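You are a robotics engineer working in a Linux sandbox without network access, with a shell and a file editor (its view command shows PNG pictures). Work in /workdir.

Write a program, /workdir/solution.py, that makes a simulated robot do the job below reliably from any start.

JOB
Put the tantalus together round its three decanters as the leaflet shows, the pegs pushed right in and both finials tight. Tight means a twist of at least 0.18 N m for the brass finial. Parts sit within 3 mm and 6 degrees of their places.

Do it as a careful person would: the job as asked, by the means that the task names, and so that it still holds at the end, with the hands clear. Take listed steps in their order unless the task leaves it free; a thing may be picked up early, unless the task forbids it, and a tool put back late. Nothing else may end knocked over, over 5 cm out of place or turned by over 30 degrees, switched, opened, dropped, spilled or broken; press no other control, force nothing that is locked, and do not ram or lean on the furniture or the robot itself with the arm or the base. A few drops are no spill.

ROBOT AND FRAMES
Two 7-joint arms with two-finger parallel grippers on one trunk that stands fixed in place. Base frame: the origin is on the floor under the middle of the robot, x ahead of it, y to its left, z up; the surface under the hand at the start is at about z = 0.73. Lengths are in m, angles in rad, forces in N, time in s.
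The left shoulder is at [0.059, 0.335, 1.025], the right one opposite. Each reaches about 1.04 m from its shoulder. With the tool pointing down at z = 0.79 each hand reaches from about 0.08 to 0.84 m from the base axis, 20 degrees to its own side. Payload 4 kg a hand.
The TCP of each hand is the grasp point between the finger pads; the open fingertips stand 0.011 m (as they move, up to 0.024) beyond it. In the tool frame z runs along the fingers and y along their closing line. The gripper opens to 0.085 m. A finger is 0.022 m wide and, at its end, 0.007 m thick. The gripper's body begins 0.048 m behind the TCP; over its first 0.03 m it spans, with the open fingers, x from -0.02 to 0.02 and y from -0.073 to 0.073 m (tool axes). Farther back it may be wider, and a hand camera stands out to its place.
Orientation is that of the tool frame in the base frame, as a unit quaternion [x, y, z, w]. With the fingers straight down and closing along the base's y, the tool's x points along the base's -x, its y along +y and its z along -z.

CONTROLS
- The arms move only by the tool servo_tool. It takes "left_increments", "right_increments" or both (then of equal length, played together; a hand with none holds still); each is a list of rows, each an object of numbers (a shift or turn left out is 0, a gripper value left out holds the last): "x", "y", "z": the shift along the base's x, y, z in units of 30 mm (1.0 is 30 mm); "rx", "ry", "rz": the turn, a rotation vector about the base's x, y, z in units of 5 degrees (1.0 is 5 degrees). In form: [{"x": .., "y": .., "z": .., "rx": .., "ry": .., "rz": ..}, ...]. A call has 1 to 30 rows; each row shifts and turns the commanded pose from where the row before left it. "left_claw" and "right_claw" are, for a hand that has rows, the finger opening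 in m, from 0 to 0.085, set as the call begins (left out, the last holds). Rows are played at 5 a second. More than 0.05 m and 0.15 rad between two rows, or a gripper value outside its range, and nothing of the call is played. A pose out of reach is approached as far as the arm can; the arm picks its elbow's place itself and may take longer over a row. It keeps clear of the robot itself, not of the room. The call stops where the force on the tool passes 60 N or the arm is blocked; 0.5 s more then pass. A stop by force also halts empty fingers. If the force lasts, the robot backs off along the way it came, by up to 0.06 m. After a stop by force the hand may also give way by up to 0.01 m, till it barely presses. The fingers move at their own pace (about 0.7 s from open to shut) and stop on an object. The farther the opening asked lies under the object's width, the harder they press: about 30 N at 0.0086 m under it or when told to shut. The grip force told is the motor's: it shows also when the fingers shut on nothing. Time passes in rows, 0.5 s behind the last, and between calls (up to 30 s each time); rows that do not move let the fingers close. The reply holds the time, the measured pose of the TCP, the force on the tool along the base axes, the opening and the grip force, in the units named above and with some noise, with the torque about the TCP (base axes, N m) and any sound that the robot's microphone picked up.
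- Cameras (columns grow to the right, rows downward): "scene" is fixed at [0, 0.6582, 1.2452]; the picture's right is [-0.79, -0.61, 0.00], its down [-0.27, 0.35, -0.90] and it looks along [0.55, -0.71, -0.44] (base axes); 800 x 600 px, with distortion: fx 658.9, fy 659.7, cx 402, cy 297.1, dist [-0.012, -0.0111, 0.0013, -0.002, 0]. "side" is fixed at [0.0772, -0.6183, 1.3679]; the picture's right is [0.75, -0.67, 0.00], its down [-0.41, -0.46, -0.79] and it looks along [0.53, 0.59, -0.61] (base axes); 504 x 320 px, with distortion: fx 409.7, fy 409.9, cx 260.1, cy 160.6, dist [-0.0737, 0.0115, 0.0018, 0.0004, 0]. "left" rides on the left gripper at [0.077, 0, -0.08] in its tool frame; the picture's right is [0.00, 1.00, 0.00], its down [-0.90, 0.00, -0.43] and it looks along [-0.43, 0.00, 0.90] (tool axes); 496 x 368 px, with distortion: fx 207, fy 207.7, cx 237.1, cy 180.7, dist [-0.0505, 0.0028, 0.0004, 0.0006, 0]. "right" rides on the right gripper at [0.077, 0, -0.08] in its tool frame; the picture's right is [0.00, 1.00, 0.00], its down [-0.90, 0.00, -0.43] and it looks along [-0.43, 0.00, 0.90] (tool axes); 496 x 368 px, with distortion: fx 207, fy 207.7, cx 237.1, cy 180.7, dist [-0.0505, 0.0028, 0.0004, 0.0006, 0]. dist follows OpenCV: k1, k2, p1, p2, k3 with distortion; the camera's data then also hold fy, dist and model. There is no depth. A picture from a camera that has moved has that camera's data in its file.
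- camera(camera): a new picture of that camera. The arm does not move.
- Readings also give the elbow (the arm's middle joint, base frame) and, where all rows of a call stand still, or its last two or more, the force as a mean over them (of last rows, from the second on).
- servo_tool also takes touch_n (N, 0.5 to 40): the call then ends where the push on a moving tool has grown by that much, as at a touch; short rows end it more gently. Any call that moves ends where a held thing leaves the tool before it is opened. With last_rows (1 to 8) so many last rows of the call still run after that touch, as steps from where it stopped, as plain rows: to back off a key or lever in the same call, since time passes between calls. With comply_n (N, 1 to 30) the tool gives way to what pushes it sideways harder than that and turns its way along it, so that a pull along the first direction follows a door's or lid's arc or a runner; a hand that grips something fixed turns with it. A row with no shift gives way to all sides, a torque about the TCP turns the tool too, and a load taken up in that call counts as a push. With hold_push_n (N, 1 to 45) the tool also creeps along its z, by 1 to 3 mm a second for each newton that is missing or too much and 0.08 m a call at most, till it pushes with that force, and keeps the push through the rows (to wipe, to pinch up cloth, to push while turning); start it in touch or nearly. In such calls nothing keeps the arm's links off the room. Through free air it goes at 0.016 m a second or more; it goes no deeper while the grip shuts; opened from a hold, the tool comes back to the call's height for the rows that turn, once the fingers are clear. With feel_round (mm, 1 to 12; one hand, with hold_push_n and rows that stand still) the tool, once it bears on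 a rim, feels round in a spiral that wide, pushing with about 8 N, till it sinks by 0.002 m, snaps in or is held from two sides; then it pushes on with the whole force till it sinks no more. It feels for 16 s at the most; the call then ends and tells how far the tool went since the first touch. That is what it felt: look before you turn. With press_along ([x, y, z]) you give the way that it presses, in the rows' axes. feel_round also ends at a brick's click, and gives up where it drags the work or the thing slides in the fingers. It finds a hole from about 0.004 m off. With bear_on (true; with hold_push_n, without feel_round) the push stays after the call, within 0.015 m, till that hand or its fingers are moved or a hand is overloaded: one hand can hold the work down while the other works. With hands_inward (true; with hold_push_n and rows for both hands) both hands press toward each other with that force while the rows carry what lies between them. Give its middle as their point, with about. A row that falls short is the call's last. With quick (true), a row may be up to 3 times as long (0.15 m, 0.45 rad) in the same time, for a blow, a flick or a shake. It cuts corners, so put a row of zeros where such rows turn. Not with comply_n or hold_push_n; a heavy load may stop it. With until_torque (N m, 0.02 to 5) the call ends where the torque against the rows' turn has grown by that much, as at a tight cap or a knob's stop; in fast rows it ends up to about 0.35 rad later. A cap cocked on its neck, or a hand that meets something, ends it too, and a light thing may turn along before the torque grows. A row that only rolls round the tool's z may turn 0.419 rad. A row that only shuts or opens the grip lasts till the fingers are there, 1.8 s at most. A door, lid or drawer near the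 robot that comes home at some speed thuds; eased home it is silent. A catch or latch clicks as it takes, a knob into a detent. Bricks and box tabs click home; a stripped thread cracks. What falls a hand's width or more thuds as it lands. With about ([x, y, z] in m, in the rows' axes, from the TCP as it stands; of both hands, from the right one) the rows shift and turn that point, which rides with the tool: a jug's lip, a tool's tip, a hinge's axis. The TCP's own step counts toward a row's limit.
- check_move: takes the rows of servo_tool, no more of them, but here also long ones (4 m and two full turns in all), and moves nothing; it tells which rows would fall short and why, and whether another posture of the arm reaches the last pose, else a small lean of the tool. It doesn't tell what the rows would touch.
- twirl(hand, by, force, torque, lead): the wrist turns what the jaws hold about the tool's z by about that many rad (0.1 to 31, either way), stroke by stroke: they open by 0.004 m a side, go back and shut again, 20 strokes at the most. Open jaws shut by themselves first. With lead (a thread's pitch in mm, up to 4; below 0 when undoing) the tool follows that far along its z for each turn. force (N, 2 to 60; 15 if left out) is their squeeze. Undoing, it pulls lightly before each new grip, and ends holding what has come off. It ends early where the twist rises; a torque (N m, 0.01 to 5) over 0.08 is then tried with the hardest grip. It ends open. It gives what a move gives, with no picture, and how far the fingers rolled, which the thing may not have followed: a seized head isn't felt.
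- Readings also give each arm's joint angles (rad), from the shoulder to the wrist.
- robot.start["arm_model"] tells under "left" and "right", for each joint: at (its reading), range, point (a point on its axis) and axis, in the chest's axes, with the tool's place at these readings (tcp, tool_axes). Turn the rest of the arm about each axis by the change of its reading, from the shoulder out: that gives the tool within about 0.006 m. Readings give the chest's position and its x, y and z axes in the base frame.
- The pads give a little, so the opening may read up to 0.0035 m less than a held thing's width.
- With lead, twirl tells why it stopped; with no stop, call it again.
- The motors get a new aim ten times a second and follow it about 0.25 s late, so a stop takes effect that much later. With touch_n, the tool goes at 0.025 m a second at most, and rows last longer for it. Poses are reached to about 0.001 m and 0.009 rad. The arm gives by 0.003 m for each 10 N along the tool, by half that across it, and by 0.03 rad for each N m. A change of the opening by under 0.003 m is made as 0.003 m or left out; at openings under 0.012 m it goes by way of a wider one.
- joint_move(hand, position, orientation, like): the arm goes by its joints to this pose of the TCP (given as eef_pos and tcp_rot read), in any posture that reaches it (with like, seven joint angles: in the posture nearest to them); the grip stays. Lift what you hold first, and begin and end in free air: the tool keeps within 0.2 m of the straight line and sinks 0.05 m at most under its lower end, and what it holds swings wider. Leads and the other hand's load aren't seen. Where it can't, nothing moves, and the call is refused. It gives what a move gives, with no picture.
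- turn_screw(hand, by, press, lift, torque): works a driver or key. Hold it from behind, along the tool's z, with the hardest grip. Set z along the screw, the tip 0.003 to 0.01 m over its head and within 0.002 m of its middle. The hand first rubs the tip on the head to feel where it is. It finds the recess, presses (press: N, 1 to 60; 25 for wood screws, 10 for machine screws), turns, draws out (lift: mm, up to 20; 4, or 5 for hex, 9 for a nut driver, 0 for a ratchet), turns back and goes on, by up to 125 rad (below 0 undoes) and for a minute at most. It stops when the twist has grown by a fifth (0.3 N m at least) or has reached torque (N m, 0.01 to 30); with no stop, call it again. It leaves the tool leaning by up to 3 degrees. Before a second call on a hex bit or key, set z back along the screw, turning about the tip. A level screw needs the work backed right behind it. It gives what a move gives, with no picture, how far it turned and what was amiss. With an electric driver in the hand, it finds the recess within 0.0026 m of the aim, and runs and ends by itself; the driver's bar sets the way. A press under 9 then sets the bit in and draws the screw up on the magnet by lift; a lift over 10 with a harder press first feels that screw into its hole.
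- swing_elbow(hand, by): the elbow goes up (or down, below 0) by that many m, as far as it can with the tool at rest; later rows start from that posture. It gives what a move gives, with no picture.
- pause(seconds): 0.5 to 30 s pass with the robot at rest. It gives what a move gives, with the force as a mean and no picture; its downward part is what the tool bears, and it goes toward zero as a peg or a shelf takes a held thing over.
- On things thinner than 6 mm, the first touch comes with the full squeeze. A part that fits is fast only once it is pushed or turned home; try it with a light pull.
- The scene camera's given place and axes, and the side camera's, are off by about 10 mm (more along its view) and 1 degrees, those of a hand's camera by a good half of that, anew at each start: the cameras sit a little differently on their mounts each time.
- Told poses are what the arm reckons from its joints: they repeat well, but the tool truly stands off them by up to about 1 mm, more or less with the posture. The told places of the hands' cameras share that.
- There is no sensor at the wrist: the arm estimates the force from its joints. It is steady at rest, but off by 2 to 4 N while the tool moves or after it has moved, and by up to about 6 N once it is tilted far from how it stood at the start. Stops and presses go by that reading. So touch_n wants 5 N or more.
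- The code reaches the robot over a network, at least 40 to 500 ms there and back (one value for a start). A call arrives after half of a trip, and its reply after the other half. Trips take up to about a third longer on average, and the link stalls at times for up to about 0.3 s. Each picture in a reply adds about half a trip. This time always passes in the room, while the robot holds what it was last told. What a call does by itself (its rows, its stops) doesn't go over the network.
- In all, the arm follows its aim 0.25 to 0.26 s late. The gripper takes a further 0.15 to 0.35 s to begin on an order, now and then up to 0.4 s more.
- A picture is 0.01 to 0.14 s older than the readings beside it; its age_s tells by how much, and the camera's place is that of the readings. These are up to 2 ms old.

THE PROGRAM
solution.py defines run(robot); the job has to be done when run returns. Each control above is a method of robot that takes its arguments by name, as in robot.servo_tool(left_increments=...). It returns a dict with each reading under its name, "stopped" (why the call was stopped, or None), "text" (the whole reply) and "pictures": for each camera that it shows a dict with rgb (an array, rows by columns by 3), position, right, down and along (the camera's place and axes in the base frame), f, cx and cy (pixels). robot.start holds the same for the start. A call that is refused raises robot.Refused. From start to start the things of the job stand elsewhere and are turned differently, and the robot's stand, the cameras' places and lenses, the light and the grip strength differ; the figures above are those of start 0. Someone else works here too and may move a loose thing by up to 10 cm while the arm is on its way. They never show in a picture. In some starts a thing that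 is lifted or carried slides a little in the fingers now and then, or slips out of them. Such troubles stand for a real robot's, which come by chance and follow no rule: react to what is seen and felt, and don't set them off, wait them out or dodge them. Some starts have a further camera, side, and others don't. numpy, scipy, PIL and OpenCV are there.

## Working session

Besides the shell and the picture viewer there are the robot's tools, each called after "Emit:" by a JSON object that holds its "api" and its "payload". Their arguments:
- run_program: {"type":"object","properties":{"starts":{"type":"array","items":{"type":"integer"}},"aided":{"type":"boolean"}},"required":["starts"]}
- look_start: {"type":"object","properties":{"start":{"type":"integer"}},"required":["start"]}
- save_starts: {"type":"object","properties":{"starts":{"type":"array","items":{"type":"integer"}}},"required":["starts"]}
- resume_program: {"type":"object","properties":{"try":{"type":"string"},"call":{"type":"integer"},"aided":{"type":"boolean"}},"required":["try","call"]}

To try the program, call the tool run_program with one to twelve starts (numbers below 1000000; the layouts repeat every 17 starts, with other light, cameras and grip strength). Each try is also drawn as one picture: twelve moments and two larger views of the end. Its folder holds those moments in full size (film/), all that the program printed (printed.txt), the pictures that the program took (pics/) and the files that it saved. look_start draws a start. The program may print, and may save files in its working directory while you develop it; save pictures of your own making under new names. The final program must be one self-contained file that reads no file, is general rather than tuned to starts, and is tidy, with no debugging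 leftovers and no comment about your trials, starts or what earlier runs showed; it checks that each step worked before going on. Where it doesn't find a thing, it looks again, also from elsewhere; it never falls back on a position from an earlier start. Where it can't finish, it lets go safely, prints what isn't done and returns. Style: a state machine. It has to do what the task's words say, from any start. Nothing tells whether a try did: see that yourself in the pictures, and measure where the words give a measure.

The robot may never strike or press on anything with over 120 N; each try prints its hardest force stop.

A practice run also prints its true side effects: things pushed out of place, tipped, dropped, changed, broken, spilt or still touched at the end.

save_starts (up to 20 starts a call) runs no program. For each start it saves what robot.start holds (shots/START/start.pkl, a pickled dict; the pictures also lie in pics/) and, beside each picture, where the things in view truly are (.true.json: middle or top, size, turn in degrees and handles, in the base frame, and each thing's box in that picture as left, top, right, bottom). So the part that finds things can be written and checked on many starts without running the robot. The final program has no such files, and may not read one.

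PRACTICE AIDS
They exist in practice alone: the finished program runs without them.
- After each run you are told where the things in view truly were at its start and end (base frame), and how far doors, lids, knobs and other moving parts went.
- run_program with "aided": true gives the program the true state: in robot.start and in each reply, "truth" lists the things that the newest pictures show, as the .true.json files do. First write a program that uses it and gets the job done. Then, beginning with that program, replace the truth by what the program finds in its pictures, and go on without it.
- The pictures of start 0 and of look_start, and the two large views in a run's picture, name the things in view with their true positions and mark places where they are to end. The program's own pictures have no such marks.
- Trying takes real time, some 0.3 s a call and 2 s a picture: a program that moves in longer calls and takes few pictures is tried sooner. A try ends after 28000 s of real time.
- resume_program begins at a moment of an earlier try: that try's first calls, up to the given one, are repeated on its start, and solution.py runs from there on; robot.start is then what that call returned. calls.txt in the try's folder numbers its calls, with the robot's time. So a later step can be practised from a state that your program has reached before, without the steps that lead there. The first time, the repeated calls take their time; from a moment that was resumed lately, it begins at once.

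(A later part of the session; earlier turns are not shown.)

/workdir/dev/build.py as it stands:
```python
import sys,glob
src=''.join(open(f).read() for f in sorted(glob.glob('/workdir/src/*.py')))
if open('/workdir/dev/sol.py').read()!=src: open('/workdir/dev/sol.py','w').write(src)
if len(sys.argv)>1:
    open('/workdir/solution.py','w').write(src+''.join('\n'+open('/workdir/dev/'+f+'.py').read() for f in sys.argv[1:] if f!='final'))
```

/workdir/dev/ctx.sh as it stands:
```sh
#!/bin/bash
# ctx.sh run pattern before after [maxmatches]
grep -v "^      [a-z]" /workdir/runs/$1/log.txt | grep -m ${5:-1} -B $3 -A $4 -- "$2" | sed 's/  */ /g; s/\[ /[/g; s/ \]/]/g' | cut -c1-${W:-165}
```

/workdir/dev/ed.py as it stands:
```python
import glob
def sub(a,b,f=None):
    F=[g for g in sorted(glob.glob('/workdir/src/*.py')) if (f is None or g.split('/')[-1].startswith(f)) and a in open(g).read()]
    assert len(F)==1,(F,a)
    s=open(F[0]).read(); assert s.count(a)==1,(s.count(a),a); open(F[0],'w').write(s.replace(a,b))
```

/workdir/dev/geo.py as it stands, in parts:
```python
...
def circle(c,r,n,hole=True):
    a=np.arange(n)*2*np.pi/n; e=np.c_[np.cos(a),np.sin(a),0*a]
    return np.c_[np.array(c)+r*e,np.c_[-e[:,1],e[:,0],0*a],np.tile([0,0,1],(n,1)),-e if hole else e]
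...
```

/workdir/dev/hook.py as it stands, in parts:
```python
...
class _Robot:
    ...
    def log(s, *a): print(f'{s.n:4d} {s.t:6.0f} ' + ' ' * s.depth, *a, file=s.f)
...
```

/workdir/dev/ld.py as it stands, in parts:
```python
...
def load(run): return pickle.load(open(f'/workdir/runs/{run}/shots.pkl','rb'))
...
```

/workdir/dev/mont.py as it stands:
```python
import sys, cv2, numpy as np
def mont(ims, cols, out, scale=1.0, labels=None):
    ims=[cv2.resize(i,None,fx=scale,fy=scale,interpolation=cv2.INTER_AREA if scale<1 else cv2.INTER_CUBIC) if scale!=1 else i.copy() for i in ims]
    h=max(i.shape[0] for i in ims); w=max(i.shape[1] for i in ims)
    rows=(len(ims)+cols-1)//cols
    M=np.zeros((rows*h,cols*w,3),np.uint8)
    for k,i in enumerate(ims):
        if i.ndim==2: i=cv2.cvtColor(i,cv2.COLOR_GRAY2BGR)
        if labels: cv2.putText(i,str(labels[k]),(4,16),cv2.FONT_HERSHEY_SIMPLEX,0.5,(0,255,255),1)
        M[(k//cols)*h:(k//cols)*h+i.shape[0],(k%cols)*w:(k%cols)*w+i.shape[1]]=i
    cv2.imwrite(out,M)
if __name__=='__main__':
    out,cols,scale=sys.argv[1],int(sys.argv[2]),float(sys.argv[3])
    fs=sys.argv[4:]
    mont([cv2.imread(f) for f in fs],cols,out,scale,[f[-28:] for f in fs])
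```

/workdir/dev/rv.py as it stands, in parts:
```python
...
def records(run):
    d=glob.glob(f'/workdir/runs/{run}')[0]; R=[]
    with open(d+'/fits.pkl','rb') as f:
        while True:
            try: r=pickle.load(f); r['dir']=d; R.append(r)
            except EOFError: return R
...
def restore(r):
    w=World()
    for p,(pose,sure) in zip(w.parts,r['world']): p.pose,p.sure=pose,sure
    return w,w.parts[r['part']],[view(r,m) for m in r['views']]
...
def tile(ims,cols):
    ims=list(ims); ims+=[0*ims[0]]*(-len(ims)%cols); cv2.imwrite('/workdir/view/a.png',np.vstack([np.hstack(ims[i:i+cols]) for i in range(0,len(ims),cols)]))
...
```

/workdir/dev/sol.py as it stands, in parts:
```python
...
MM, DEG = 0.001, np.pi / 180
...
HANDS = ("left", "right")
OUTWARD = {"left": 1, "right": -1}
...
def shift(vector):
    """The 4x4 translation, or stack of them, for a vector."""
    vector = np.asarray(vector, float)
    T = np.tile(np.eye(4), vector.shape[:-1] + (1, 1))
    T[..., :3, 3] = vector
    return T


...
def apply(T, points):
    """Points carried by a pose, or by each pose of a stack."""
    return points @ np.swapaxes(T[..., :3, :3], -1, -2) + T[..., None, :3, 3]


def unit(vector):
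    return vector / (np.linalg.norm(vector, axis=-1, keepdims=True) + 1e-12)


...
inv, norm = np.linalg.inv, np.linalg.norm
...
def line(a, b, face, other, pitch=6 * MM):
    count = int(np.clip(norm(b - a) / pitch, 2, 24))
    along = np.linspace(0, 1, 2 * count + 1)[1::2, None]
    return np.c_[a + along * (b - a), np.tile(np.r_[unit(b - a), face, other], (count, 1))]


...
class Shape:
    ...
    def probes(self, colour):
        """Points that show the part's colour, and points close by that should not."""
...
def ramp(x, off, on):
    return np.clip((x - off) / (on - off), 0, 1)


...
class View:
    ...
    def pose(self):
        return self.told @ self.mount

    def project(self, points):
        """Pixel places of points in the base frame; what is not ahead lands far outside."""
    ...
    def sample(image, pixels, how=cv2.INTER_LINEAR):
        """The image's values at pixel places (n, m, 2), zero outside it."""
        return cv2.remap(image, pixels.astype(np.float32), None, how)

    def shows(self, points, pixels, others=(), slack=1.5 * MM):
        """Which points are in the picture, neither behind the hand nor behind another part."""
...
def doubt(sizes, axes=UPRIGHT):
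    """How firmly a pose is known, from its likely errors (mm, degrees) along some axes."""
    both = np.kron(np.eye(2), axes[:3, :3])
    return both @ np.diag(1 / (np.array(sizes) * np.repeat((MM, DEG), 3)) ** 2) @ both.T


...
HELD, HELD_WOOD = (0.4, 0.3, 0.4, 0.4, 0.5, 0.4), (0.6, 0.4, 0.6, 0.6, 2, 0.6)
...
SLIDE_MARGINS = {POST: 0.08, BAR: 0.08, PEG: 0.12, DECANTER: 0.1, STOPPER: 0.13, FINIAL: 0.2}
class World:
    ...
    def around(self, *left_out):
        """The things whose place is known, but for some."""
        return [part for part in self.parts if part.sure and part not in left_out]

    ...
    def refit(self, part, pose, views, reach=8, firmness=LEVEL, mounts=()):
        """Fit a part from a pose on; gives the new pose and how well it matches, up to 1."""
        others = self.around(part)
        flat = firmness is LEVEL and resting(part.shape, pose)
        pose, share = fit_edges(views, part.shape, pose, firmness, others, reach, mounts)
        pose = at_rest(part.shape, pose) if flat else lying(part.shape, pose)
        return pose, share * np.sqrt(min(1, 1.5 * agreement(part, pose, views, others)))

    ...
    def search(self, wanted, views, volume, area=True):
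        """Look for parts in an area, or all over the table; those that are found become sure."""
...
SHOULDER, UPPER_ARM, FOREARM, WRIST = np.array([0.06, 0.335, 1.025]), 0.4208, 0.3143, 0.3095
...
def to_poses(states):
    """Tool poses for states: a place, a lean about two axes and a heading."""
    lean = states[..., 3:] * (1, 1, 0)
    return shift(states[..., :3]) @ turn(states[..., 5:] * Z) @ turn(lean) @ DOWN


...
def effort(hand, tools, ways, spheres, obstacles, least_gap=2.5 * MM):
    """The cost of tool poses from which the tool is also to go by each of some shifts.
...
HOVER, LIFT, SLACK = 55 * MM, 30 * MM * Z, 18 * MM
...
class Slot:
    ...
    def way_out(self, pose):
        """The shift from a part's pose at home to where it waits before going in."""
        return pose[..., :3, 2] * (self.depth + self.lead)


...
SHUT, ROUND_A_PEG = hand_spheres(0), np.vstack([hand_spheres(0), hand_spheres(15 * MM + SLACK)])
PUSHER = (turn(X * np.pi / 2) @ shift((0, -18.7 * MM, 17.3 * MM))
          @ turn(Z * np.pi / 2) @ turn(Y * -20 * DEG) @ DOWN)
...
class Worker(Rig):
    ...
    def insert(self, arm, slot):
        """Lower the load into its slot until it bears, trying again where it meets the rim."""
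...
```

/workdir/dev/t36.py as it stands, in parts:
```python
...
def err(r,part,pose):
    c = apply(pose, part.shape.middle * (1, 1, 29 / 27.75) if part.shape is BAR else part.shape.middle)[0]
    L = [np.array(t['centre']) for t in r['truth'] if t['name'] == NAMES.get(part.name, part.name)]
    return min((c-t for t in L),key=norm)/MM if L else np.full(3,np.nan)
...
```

```bash
cd /workdir/dev; cat > t47.py <<'EOF'
from t36 import *
from multiprocessing import Pool
def one(d):
    out=[]; R=records(d.split('/')[-1]); first=True
    for r in R:
        if r['kind']=='follow' and r['part']!=0: first=True
        if r['kind']!='load' or not first: continue
        first=False
        w,p,V=restore(r); p.pose=r['prior']; v=V[0]; F=doubt(HELD_WOOD if p.colour=='wood' else HELD,v.tool)
        ups=[v.tool[:3,:3]@unit(T[2,:3]*(1,0,1)) for T in (v.tool,r['extra'])]; ups=ups[:1] if ups[0]@ups[1]>0.9 else [*ups,unit(sum(ups))]
        near=max(w.refit(p,shift(-s*MM*u)@p.pose,V,3,F)[1]-(SLIDE_MARGINS[p.shape]+0.007*s if s else 0) for s in (0,1.5,3,4.5,6) for u in ups)
        far=max((w.refit(p,shift(-s*MM*u)@p.pose,V,3,F)[1],s) for s in range(8,38,2) for u in ups)
        out.append((p.name.split()[-1],d[-7:],r['n'],round(near,2),round(far[0],2),far[1],err(r,p,p.pose).round(1),err(r,p,r['pose']).round(1)))
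    return out
if __name__=='__main__':
    O=sum(Pool(2).map(one,sorted(glob.glob('/workdir/runs/'+sys.argv[1]))),[])
    for k in 'bar post peg decanter stopper finial'.split():
        A=np.array([o[3:5] for o in O if o[0]==k]); print(k,len(A),'near',np.sort(A[:,0])[:4],'far',np.sort(A[:,1])[-4:],'diff',np.sort(A[:,1]-A[:,0])[-4:])
    for o in O:
        if o[4]>o[3]+0.03 or norm(o[6])>2.5 or norm(o[7])>2.5: print(*o)
EOF
OMP_NUM_THREADS=1 python3 t47.py '022*'
```

```text
bar 16 near [0.51 0.52 0.53 0.55] far [0.56 0.58 0.59 0.66] diff [-0.05 -0.03  0.04  0.14]
post 24 near [0.27 0.43 0.56 0.63] far [0.82 0.84 0.86 0.91] diff [0.07 0.1  0.39 0.59]
peg 24 near [0.55 0.62 0.64 0.67] far [0.7  0.71 0.72 0.81] diff [-0.06 -0.04 -0.04  0.09]
decanter 30 near [0.31 0.37 0.48 0.55] far [0.7  0.72 0.75 0.78] diff [-0.06 -0.04  0.03  0.06]
stopper 32 near [0.26 0.56 0.58 0.6 ] far [0.64 0.67 0.73 0.79] diff [-0.02  0.01  0.08  0.1 ]
finial 30 near [0.28 0.29 0.39 0.39] far [0.56 0.57 0.68 0.74] diff [-0.06  0.    0.08  0.16]
bar start14 97 0.55 0.59 8 [-0.4  0.4 -0.2] [ 0.3  0.4 -0.3]
stopper start14 628 0.64 0.54 8 [-0.5 -0.  -0.7] [-0.5 -0.3 -5.1]
finial start15 901 0.39 0.47 22 [ 0.1 -0.1  0.5] [0.1 0.3 0.9]
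finial start15 953 0.28 0.44 22 [-0.8 -0.1  0.6] [-0.8 -0.1  0.6]
peg start18 296 0.62 0.71 10 [-0.6  0.6  0.3] [-0.6  0.4  0.3]
decanter start18 549 0.69 0.75 10 [ 0.2 -0.2 -0. ] [ 0.2 -0.2 -0. ]
bar start18 842 0.59 0.56 8 [-0.3  1.1  3. ] [-0.1  0.2  2.3]
post start20 117 0.27 0.86 30 [-30.8   1.3  -0.3] [-30.8   1.3  -0.3]
post start20 537 0.43 0.82 30 [-0.6  3.1 30.8] [-0.5  3.4 30.8]
post start20 566 0.81 0.91 10 [-7.1  0.6  4.4] [-3.6  0.5  1.1]
peg start20 667 0.71 0.55 12 [0.6 0.3 3.2] [0.2 0.5 1.9]
peg start20 855 0.85 0.81 30 [-0.1  0.9  3. ] [-0.   0.7  2.8]
peg start20 1126 0.74 0.56 8 [ 0.  -2.9 -0.5] [ 0.1 -2.8 -0.3]
stopper start20 1506 0.26 0.34 14 [-0.2  0.9  0.3] [-0.2  0.9  0.3]
bar start20 1648 0.52 0.66 8 [-1.4  0.6  4.9] [-0.5  0.7  0.6]
post start23 287 0.68 0.72 8 [ 0.1 -1.1 -1.7] [-0.3 -1.4 -3.2]
stopper start23 925 0.69 0.79 12 [-1.3 -1.2  3.6] [-1.2 -0.9  0.5]
post start24 168 0.79 0.54 8 [-0.1 -0.3  2.5] [-0.   0.1  0.2]
bar start24 797 0.53 0.48 8 [0.6 0.4 6.1] [0.2 0.3 0.2]
post start25 140 0.63 0.51 10 [0.7 0.6 4.2] [0.6 0.8 3.3]
post start25 207 0.73 0.8 8 [-5.7  0.2  1.3] [-1.2 -0.5  0.8]
decanter start25 587 0.56 0.59 14 [ 4.   2.  -0.5] [ 4.4  1.2 -2.2]
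stopper start25 762 0.64 0.62 24 [ 1.  -0.7  3.5] [ 0.8 -0.6  0.3]
bar start25 839 0.58 0.49 8 [ 0.7 -0.5  4.8] [ 0.7 -0.5  4.6]
```

```bash
cd /workdir/runs; for d in 02[012]_*; do [ -f $d/log.txt ] && awk -v d=$d '/ go [lr] /{g=$0} /back_up/{p=g; b=1; n=0} b&&/short:/{n++} b&&(/ -> /||/SETBACK/){sub(/.* go /,"",p); sub(/ n[0-9].*/,"",p); r=$0; sub(/.*-> /,"",r); sub(/ F .*/,"",r); sub(/.*SETBACK.*/,"FAIL",r); if (p ~ /^r/ || n>0 || r=="FAIL") print d,p,n,r; b=0}' $d/log.txt; done | sed 's/  */ /g'; cd ../dev; W=180 bash ctx.sh 022_start20 "plinth is not where" 12 3;  W=180 bash ctx.sh 022_start20 "no clear path" 12 3
```

```text
020_start0 r [425 131 763 0 -20 358] 0 [632 131 768 25 -5 178]
020_start0 r [452 128 818 0 -20 360] 2 [627 118 767 25 -3 7]
021_start14 r [420 162 763 0 -20 360] 0 [627 171 767 29 -9 188]
021_start9 r [428 123 763 -15 -19 362] 0 [640 123 767 25 -2 173]
022_start14 r [420 161 763 0 -20 360] 0 [626 171 766 29 -9 189]
022_start17 r [424 136 764 -15 -20 360] 0 [634 130 768 25 -2 171]
022_start20 r [421 66 763 -15 -19 353] 4 FAIL
022_start20 r [420 65 763 -15 -19 352] 4 FAIL
022_start20 r [428 64 766 -15 -9 351] 4 FAIL
022_start20 r [427 66 769 -15 -10 351] 4 FAIL
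022_start20 r [428 69 765 30 9 173] 4 FAIL
022_start20 r [429 51 764 -30 0 170] 0 [622 17 767 -25 0 170]
022_start20 r [450 60 819 0 -20 352] 0 [632 46 766 -35 -4 345]
022_start24 r [473 100 764 0 -20 349] 0 [0.19, 0.25, 0.73, 1.61, -0.17, 1.35, 2.31] elbow [0.168, 0.316, 1.431] None
 957 1253 r [1.8 -0.3 0.5] F [-22.6 7.5 -1.3] | l [0.2 1. 0.7] F [19. -7.4 -1.2]
 958 1255 r [1.1 0.3 -0.3] F [-29. 7.6 -1.6] | l [0. 0.5 0.5] F [26. -7.7 -0.2]
 959 1257 r [-9.3 1.8 -1.4] F [-29. 10. -3.2] | l [-10. 2. -14.] F [31.7 -13.5 12.5]
 960 1260 r [8.3 -7.2 6.1] F [-27.7 4.1 1.2] | l [16.5 -4.4 17.8] F [22.6 -2.4 -4.8]
 961 1262 r [-5.9 3.6 -2.5] F [-19.3 -1.3 3.6] | l [-7.7 1.7 -6.5] F [20.4 -1.6 -6.5]
 962 1264 r [0. 0.3 -0.4] F [-18.2 -1.3 5.7] | l [-0.6 -1.4 -1.] F [17.9 0.7 -6.8]
 963 1265 r [-0.8 0.5 -0.4] F [-13.6 -5.7 9.5] | l [0.4 -1.2 3.2] F [13.2 1.4 -7.5]
 964 1267 r [-1.3 1.1 -0.7] F [-8. -7.3 8.9] | l [-0.2 0.5 0.4] F [10.6 1.3 -6.3]
 964 1267 -> gone 37.6 24
 966 1271 drive_home 
 967 1271 measure 
 967 1271 fit plinth q 0.10 x1 d [3.5 1.2 0. 0. 0. 2.6] err [11. -1. -0.1] tilt 0/0 yaw -97.3/-98.0
 967 1271 SETBACK the plinth is not where it was
 967 1271 RECOVER cpu 79
 972 1297 short: left hand would fall short row 1 (row 1: joint 4 at its end (1 is at the shoulder); short by 0.012 m and 0.035 rad; another posture of the arm reaches the last pos
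 974 1302 go l [422 299 1101 0 0 100] n3 5s twist 120/106 bend 1.46 q [-0.785, 0.265, -1.129, 1.532, 0.246, 1.492, 1.052]
1260 1731 -> [0.7 -0.5 0.2 -0. 0.1 0.] F [1. 1.1 -1.7]
1261 1731 fit blue decanter held q 1.00 x1 d [0. 0. 0. 0. 0. 0.] err [-0.4 -0.5 -1.] tilt 0/0
1264 1734 measure 
1264 1734 fit blue decanter q 1.16 x1 d [0.3 -0.3 0.1 -0.5 -0.1 0.] err [-0.6 -0.3 0.1] tilt 1/0
1264 1734 -> out 0.1
1264 1734 DECANTERS cpu 107
1266 1739 go l [430 469 1050 0 0 80] n2 4s twist 62/60 bend 1.32 q [-0.522, 0.222, -0.199, 1.599, 0.045, 1.321, 2.063]
1267 1739 take red decanter right [534. -378. 867. -0. 15. 240.] -> [544. -85. 887. -0. 15. 247.] 
1269 1745 go r [526 -391 920 0 15 240] n2 6s twist 261/268 bend 0.92 q [-0.478, 0.485, -0.257, 1.712, -0.175, 0.895, 1.407]
1270 1745 fit red decanter q 1.17 x1 d [0.1 0.4 0. 0. 0. 0.] err [-0.5 -0.8 -0.] tilt 0/0
1276 1753 fit red decanter q 1.39 x2 d [0.1 -0.1 0. 0. 0. 0.] err [-0.4 -0.9 -0.] tilt 0/0
1282 1762 -> w 28.8 F [-1.1 0. -2.5]
1282 1762 SETBACK there is no clear path for the right hand
1282 1762 RECOVER cpu 112
1283 1765 put_anywhere 
1285 1767 go r [623 -303 896 0 15 240] n2 2s twist 247/254 bend 0.92 q [-0.223, 0.668, -0.23, 1.463, -0.122, 0.901, 1.173]
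```

```bash
cd /workdir/dev; W=190 bash ctx.sh 022_start20 "plinth is not where" 42 0 | head -32; grep -E "^ *9(59|60) " ../runs/022_start20/calls.txt; grep "short:" ../runs/022_start20/log.txt | head -1 | cut -c1-330; python3 - <<'EOF'
import pickle,numpy as np
s=pickle.load(open('/workdir/shots/0/start.pkl','rb'))
m=s['arm_model']['left']
for k,v in m.items():
    if isinstance(v,list) and isinstance(v[0],dict):
        for j in v: print(j)
    else: print(k,v)
EOF
```

```text
 917 1194 -> w 15.7 F [-0.8 -1.6 -3.4]
 919 1198 go r [429 51 764 -30 0 170] n3 4s twist 192/223 bend 0.36 q [0.237, 0.862, -0.515, 1.979, -0.904, 0.016, 0.208]
 920 1198 back_up 
 922 1204 go l [627 -7 816 -25 0 170] n3 6s twist 209/211 bend 1.69 q [0.726, 1.295, 0.127, 0.408, 0.255, 1.655, -0.513]
 924 1209 -> [622 17 767 -25 0 170] F [2.5 0.5 2.2]
 924 1209 feed 
 924 1209 line_up 
 925 1209 fit peg held q 1.00 x1 d [0.1 -0.1 0. 0. 0.2 -0.1] err [-0.2 -0.6 0.5] tilt 91/89
 930 1214 fit peg held q 1.00 x1 d [0.1 -0. 0.1 0. 0.1 0.1] err [-0.1 -0.7 0.3] tilt 90/90
 935 1218 fit peg held q 1.00 x1 d [0. -0. 0.1 0. 0.1 0.1] err [0.1 -0.5 0.8] tilt 90/90
 939 1222 fit peg held q 1.00 x1 d [0. -0. 0. 0. 0.1 0.] err [-0.1 -0.2 0.1] tilt 90/90
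 940 1223 push 20.0 lim 14
 941 1225 r [5.9 -1. -0.1] F [-3.1 0.3 0.5] | l [0. 0. 0.] F [1.5 0.1 2.1]
 942 1227 r [4. -0.5 0.] F [-6. 1.6 -0.5] | l [0.2 0. 0.1] F [1.9 -0. 2.2]
 943 1229 r [2.9 0. -0.3] F [-7.6 0.8 -1.4] | l [0.6 -0.2 0.1] F [5.6 -1.2 1.6]
 944 1230 r [2.2 -0.5 -0.1] F [-12.3 1.7 -1.] | l [0.9 -0.5 -0.1] F [7.3 -2.6 0.9]
 945 1232 r [2.8 0. 0.] F [-13. 3.6 -0.6] | l [-0.7 0.9 0.2] F [9.4 -2.7 0.6]
 946 1234 r [2.7 -1.6 0.5] F [-13.3 6.2 0.5] | l [-0.5 0.2 -0.1] F [10.4 -2.8 -0.6]
 947 1236 r [-2.1 -0.7 0.6] F [-7.8 3.9 1.7] | l [-2. -0.2 0.] F [8.6 -0.8 -0.1]
 948 1238 r [0. 0.4 -0.3] F [-5.5 1.4 2.3] | l [0.2 0.2 0.] F [5.5 -0.5 -0.1]
 948 1238 -> gone 20.4 11
 948 1238 push 41.6 lim 21
 949 1239 r [1.3 0.3 0.1] F [-11.8 1.9 2.8] | l [0.8 -0.2 0.1] F [6.7 -1.4 -1.1]
 950 1241 r [4.2 -0.8 0.] F [-12.3 1.8 0.9] | l [0.8 -0.3 -0.2] F [9.1 -3.2 -0.1]
 951 1243 r [4.2 -0.1 -0.2] F [-14.4 3. 1.8] | l [-0.9 0.5 0.2] F [11.2 -3.8 -0.1]
 952 1245 r [4.8 -2. -0.2] F [-13.2 4.4 1.4] | l [-1. 0.1 -0.1] F [12. -2.2 2.4]
 953 1246 r [6.3 -0.5 -0.2] F [-12.1 4.8 2.1] | l [-0.1 0.2 0.1] F [11. -3.1 1.2]
 954 1248 r [5.9 -1.2 0.2] F [-12.6 5.8 -0.6] | l [0.3 -0.7 -0.1] F [8.9 -2.9 0.7]
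 955 1250 r [5.4 -1.3 0.5] F [-11.6 5.1 -1.4] | l [0. 0. 0.] F [9.7 -3.5 0.3]
 956 1252 r [2.8 0.2 -0.7] F [-17.8 4.9 -0.5] | l [0.8 0.8 0.5] F [14.4 -4.2 -3.1]
 957 1253 r [1.8 -0.3 0.5] F [-22.6 7.5 -1.3] | l [0.2 1. 0.7] F [19. -7.4 -1.2]
 958 1255 r [1.1 0.3 -0.3] F [-29. 7.6 -1.6] | l [0. 0.5 0.5] F [26. -7.7 -0.2]
959 1257.4 s servo_tool
960 1260.0 s servo_tool
 660    832      short: left hand would fall short row 28, 29 (row 28: the arm would meet the other arm; short by 0.019 m and 0.087 rad; no clear posture reaches the last pose from here; it does with the tool turned by [-0.035, -0.227, -0.105] rad about the base axes)
at [-0.1103, 0.27349, -0.67754, 1.51285, 0.17209, 1.41581, 2.56651]
range [[-3.05433, 3.05433], [-2.19911, 2.19911], [-3.05433, 3.05433], [0.03491, 2.53073], [-3.05433, 3.05433], [-2.04204, 2.04204], [-3.05433, 3.05433]]
point [[0.06, 0.33, -0.1284], [0.0594, 0.3353, 0.0], [0.1152, 0.3479, 0.2026], [0.1684, 0.3488, 0.4062], [0.3379, 0.2314, 0.3751], [0.4256, 0.1743, 0.3587], [0.4254, 0.1741, 0.1913]]
axis [[0.0, 0.0, -1.0], [-0.1101, 0.9939, 0.0], [0.2685, 0.0297, 0.9628], [0.5141, 0.8409, -0.1693], [0.8288, -0.5378, -0.1544], [0.5443, 0.8389, -0.0001], [-0.0002, -0.0001, -1.0]]
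slides [False, False, False, False, False, False, False]
tcp [0.4254, 0.1741, 0.0492]
tool_axes [[-1.0, 0.0005, 0.0002], [0.0005, 1.0, -0.0001], [-0.0002, -0.0001, -1.0]]
```

```bash
cd /workdir/dev; cat > /tmp/e6.py <<'EOF'
import sys; sys.path.insert(0,'/workdir/dev')
from ed import sub
sub('''def posture(hand, tools):
    """For tool poses: the wrist's distance and bearing from the shoulder, its bend and twist."""
    span = tools[..., :3, 3] - WRIST * tools[..., :3, 2] - SHOULDER * (1, OUTWARD[hand], 1)
    length, along = norm(span, axis=-1, keepdims=True), unit(span)
    up = unit(Z - along * along[..., 2:])
    cos = np.clip((FOREARM ** 2 + length ** 2 - UPPER_ARM ** 2) / (2 * FOREARM * length), -1, 1)
    forearm = along * cos - up * np.sqrt(1 - cos ** 2)
    x, y, z = np.einsum("...ij,...i->j...", tools[..., :3, :3], forearm)
    return (length[..., 0], np.arctan2(span[..., 1], span[..., 0]),
            np.arccos(z.clip(-1, 1)), np.arctan2(-y, -x) % (2 * np.pi))
''','''def reach(hand, tools):
    """For tool poses: the span from shoulder to wrist, and the forearm's direction with the elbow up."""
    span = tools[..., :3, 3] - WRIST * tools[..., :3, 2] - SHOULDERS[hand]
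    length, along = norm(span, axis=-1, keepdims=True), unit(span)
    up = unit(Z - along * along[..., 2:])
    cos = np.clip((FOREARM ** 2 + length ** 2 - UPPER_ARM ** 2) / (2 * FOREARM * length), -1, 1)
    return span, along * cos - up * np.sqrt(1 - cos ** 2)


def posture(hand, tools):
    """For tool poses: the wrist's distance and bearing from the shoulder, its bend and twist."""
    span, forearm = reach(hand, tools)
    x, y, z = np.einsum("...ij,...i->j...", tools[..., :3, :3], forearm)
    return (norm(span, axis=-1), np.arctan2(span[..., 1], span[..., 0]),
            np.arccos(z.clip(-1, 1)), np.arctan2(-y, -x) % (2 * np.pi))


def skeleton(hand, tools):
    """For each tool pose, points along the arm from its shoulder to the hand's body."""
    span, forearm = reach(hand, tools)
    joints = [0 * span, span - FOREARM * forearm, span, span + 0.6 * WRIST * tools[..., :3, 2]]
    return SHOULDERS[hand] + np.concatenate(
        [np.linspace(a, b, 10, axis=-2) for a, b in zip(joints, joints[1:])], -2)
''')
sub('''SHOULDER, UPPER_ARM, FOREARM, WRIST = np.array([0.06, 0.335, 1.025]), 0.4208, 0.3143, 0.3095
''','''SHOULDERS = {hand: np.array([0.06, 0.335 * OUTWARD[hand], 1.025]) for hand in HANDS}
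UPPER_ARM, FOREARM, WRIST = 0.4208, 0.3143, 0.3095
''')
sub("unit((SHOULDER * (1, OUTWARD[hand], 1) - end[:3])","unit((SHOULDERS[hand] - end[:3])")
EOF
python3 /tmp/e6.py; cat > t48.py <<'EOF'
from util import *
import re
MD=np.repeat((MM,DEG),3); out=[]
for f in sorted(glob.glob('/workdir/runs/02*/log.txt')):
    last={}; b=False
    for l in open(f):
        if m:=re.search(r' go ([lr]) \[(.*?)\]',l): last[m[1]]=np.array(m[2].split(),float); h=m[1]
        if 'back_up' in l: b=True; p=h
        if b and 'SETBACK' in l: b=False
        if b and (m:=re.search(r'  -> \[(.*?)\] F',l)):
            b=False; s=np.array(m[1].split(),float); H={'l':'left','r':'right'}; o='l' if p=='r' else 'r'
            B=skeleton(H[o],to_poses(s*MD)); d=[norm(skeleton(H[p],shift(X*k)@to_poses(last[p]*MD))[:,None]-B,axis=-1).min() for k in (0,0.07)]
            out.append((round(min(d),3),np.round(d,3),f[14:25],p,last[p],s))
for o in sorted(out,key=lambda o:o[0])[:14]: print(*o)
print(len(out),np.percentile([o[0] for o in out],[25,50,75]))
for s in ([622,17,767,-25,0,170],[632,46,766,35,0,345],[632,46,766,25,0,345]):
    print(norm(skeleton('right',to_poses(np.array([421,66,763,-15,-19,353])*MD))[:,None]-skeleton('left',to_poses(np.array(s)*MD)),axis=-1).min())
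EOF
python3 t48.py
```

```text
0.05 [0.07 0.05] 020_start0/ r [452. 128. 818.   0. -20. 360.] [627. 118. 767.  25.  -3.   7.]
0.073 [0.07 0.08] 020_start12 l [ 353. -207.  763.    0.  -20.   -1.] [ 563. -196.  765.  -35.    5.  361.]
0.088 [0.14 0.09] 022_start20 r [429.  51. 764. -30.   0. 170.] [622.  17. 767. -25.   0. 170.]
0.113 [0.16 0.11] 020_start3/ l [389.  23. 765. -30.   0. 179.] [589.  16. 766. -30.  -5. 177.]
0.151 [0.15 0.17] 022_start17 r [424. 136. 764. -15. -20. 360.] [634. 130. 768.  25.  -2. 171.]
0.159 [0.16 0.19] 020_start7/ l [ 403. -226.  762.    0.  -21.    2.] [ 610. -228.  765.  -34.  -10.  174.]
0.16 [0.16 0.18] 020_start7/ l [ 428. -218.  818.    0.  -20.    1.] [ 603. -229.  765.  -34.   -9.  172.]
0.16 [0.16 0.18] 022_start18 l [ 485. -225.  763.    0.  -20.    5.] [ 693. -218.  767.  -30.    0.  185.]
0.161 [0.16 0.18] 021_start9/ r [428. 123. 763. -15. -19. 362.] [640. 123. 767.  25.  -2. 173.]
0.162 [0.16 0.19] 022_start17 l [ 413. -138.  762.   15.  -19.   -3.] [ 621. -144.  765.  -34.  -10.  172.]
0.162 [0.16 0.18] 022_start25 l [ 470. -223.  763.    0.  -20.    5.] [ 677. -214.  766.  -30.    0.  185.]
0.165 [0.17 0.18] 021_start14 l [ 417. -106.  763.   15.  -20.    0.] [ 628. -104.  767.  -25.   -2.  188.]
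0.167 [0.17 0.19] 020_start8/ l [ 470. -220.  763.    0.  -20.    4.] [ 676. -214.  766.  -30.    0.  184.]
0.169 [0.17 0.19] 021_start5/ l [ 478. -226.  764.    0.  -21.    2.] [ 685. -227.  767.  -30.    0.  182.]
41 [0.16 0.18 0.19]
0.034064800947900105
0.022190279964349108
0.058386009157543016
```

```bash
cd /workdir/dev; cat > /tmp/e7.py <<'EOF'
import sys; sys.path.insert(0,'/workdir/dev')
from ed import sub
sub('''    back = plinth_pose[:3, 1] * 10 * MM
    found = []
    for pusher, backer, lane in zip(HANDS, HANDS[::-1], lanes):
        costs = lane + effort(backer, tools, [back, back - HOVER * tools[:, :3, 2]], SHUT, obstacles)
''','''    back, home = plinth_pose[:3, 1] * 10 * MM, plinth_pose @ slot.pose
    pushes = shift(np.outer((0, 1), slot.way_out(home))) @ home @ PUSHER
    found = []
    for pusher, backer, lane in zip(HANDS, HANDS[::-1], lanes):
        apart = norm(skeleton(backer, tools)[:, :, None] - np.vstack(skeleton(pusher, pushes)), axis=-1).min((1, 2))
        costs = (lane + np.where(apart > 0.11, ramp(apart, 0.16, 0.11), np.inf)
                 + effort(backer, tools, [back, back - HOVER * tools[:, :3, 2]], SHUT, obstacles))
''')
# long slides
sub('''        for sag, up in [(0, Z), *itertools.product((1.5, 3, 4.5, 6), ups)]:
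            pose''','''        for sag, up in [(0, Z), *itertools.product((1.5, 3, 4.5, *range(6, 40, 2)), ups)]:
            if sag > 10 and best_merit > 0.6:
                break
            pose''')
EOF
python3 /tmp/e7.py; python3 build.py; cat > t49.py <<'EOF'
from t36 import *
import sol
def brass(light,k):
    r, g, b = np.moveaxis(np.log(cv2.GaussianBlur(light, (0, 0), 0.7) + 0.012), -1, 0)
    level, red, blue = (r + g + b) / 3, r - g, b - g
    yellow = 0.17 * level.clip(max=0) - blue
    return level,yellow - 0.6 * red.clip(0),red
rows=[]
for d in sorted(glob.glob('/workdir/runs/02[12]*')):
    R=[r for r in records(d.split('/')[-1]) if r['part']>=13 and r['kind']=='follow']; A=[];B=[]
    for r in R[::2]:
        w,p,V=restore(r); v=V[-1]
        if not norm(err(r,p,r['pose']))<3: continue
        F=np.dstack(brass(v.light/r['lights'][r['views'][-1][1]],0))
        pts=apply(r['pose'],p.shape.probes('brass')[0]); px=v.project(pts); A.append(v.sample(F,px[None])[0][v.shows(pts,px,w.around(p))])
        m=v.open.copy()
        for t in r['truth']:
            if 'brass' in t['name'] or 'bar' in t['name'] or 'green' in t['name']:
                c=np.array(t['centre']); u=v.project(c); rad=0.06/max(0.03,(c-v.pose[:3,3])@v.pose[:3,2])*207
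                if abs(u).max()<3000: cv2.circle(m,tuple(u.astype(int)),int(rad),0,-1)
        B.append(F[m>0][::40])
    im=np.zeros((200,250,3),np.uint8)
    for P,c in ((np.vstack(B),2),(np.vstack(A),1)):
        P=P[P[:,2]>-0.2]; H=np.histogram2d(P[:,1],P[:,0],(100,125),((-1,1.5),(-4.5,0.5)))[0][::-1]; im[...,c]=cv2.resize(np.log1p(H)/np.log1p(H.max())*400,None,fx=2,fy=2).clip(0,255)
    cv2.line(im,(0,96),(250,96),(255,255,0)); cv2.putText(im,d[-7:],(180,190),0,0.4,(255,255,255)); im[:,::50,0]=150; rows.append(im)
tile(rows,5)
EOF
python3 t49.py
```

```text
(no output)
```

View /workdir/view/a.png

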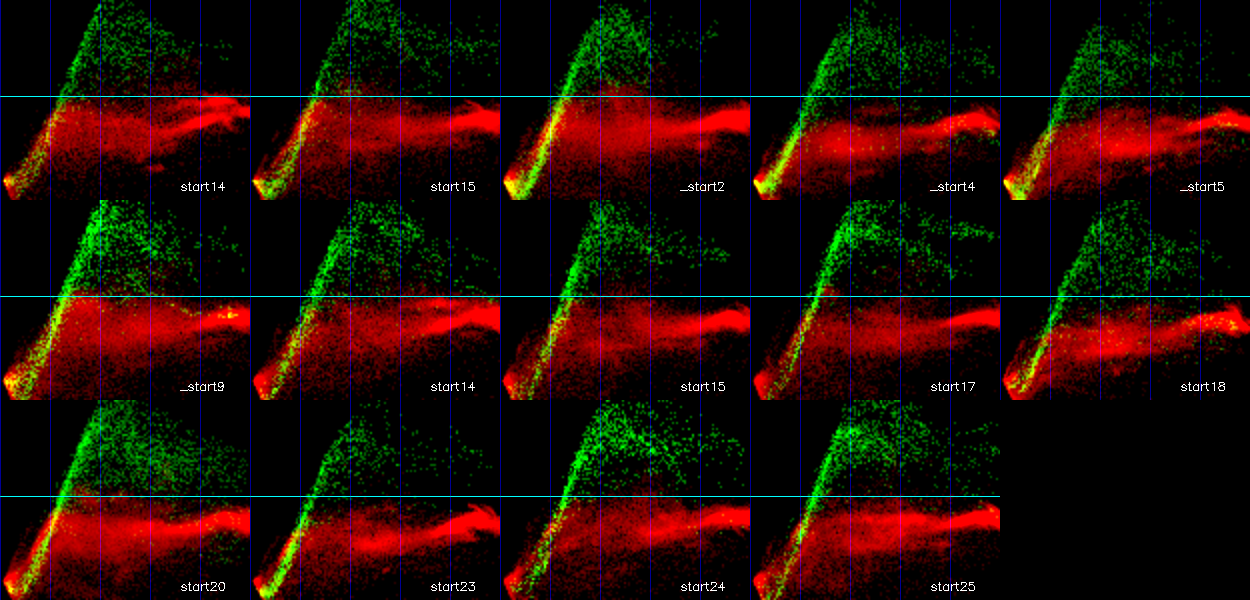

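```bash
cd /workdir && wc -l src/*.py && ls runs | tail -12
```

```text
   347 src/a_geometry.py
   255 src/b_vision.py
   311 src/c_search.py
   185 src/d_paths.py
   261 src/e_plans.py
   202 src/f_robot.py
   381 src/g_skills.py
   355 src/h_job.py
  2297 total
021_start2
021_start4
021_start5
021_start9
022_start14
022_start15
022_start17
022_start18
022_start20
022_start23
022_start24
022_start25
```

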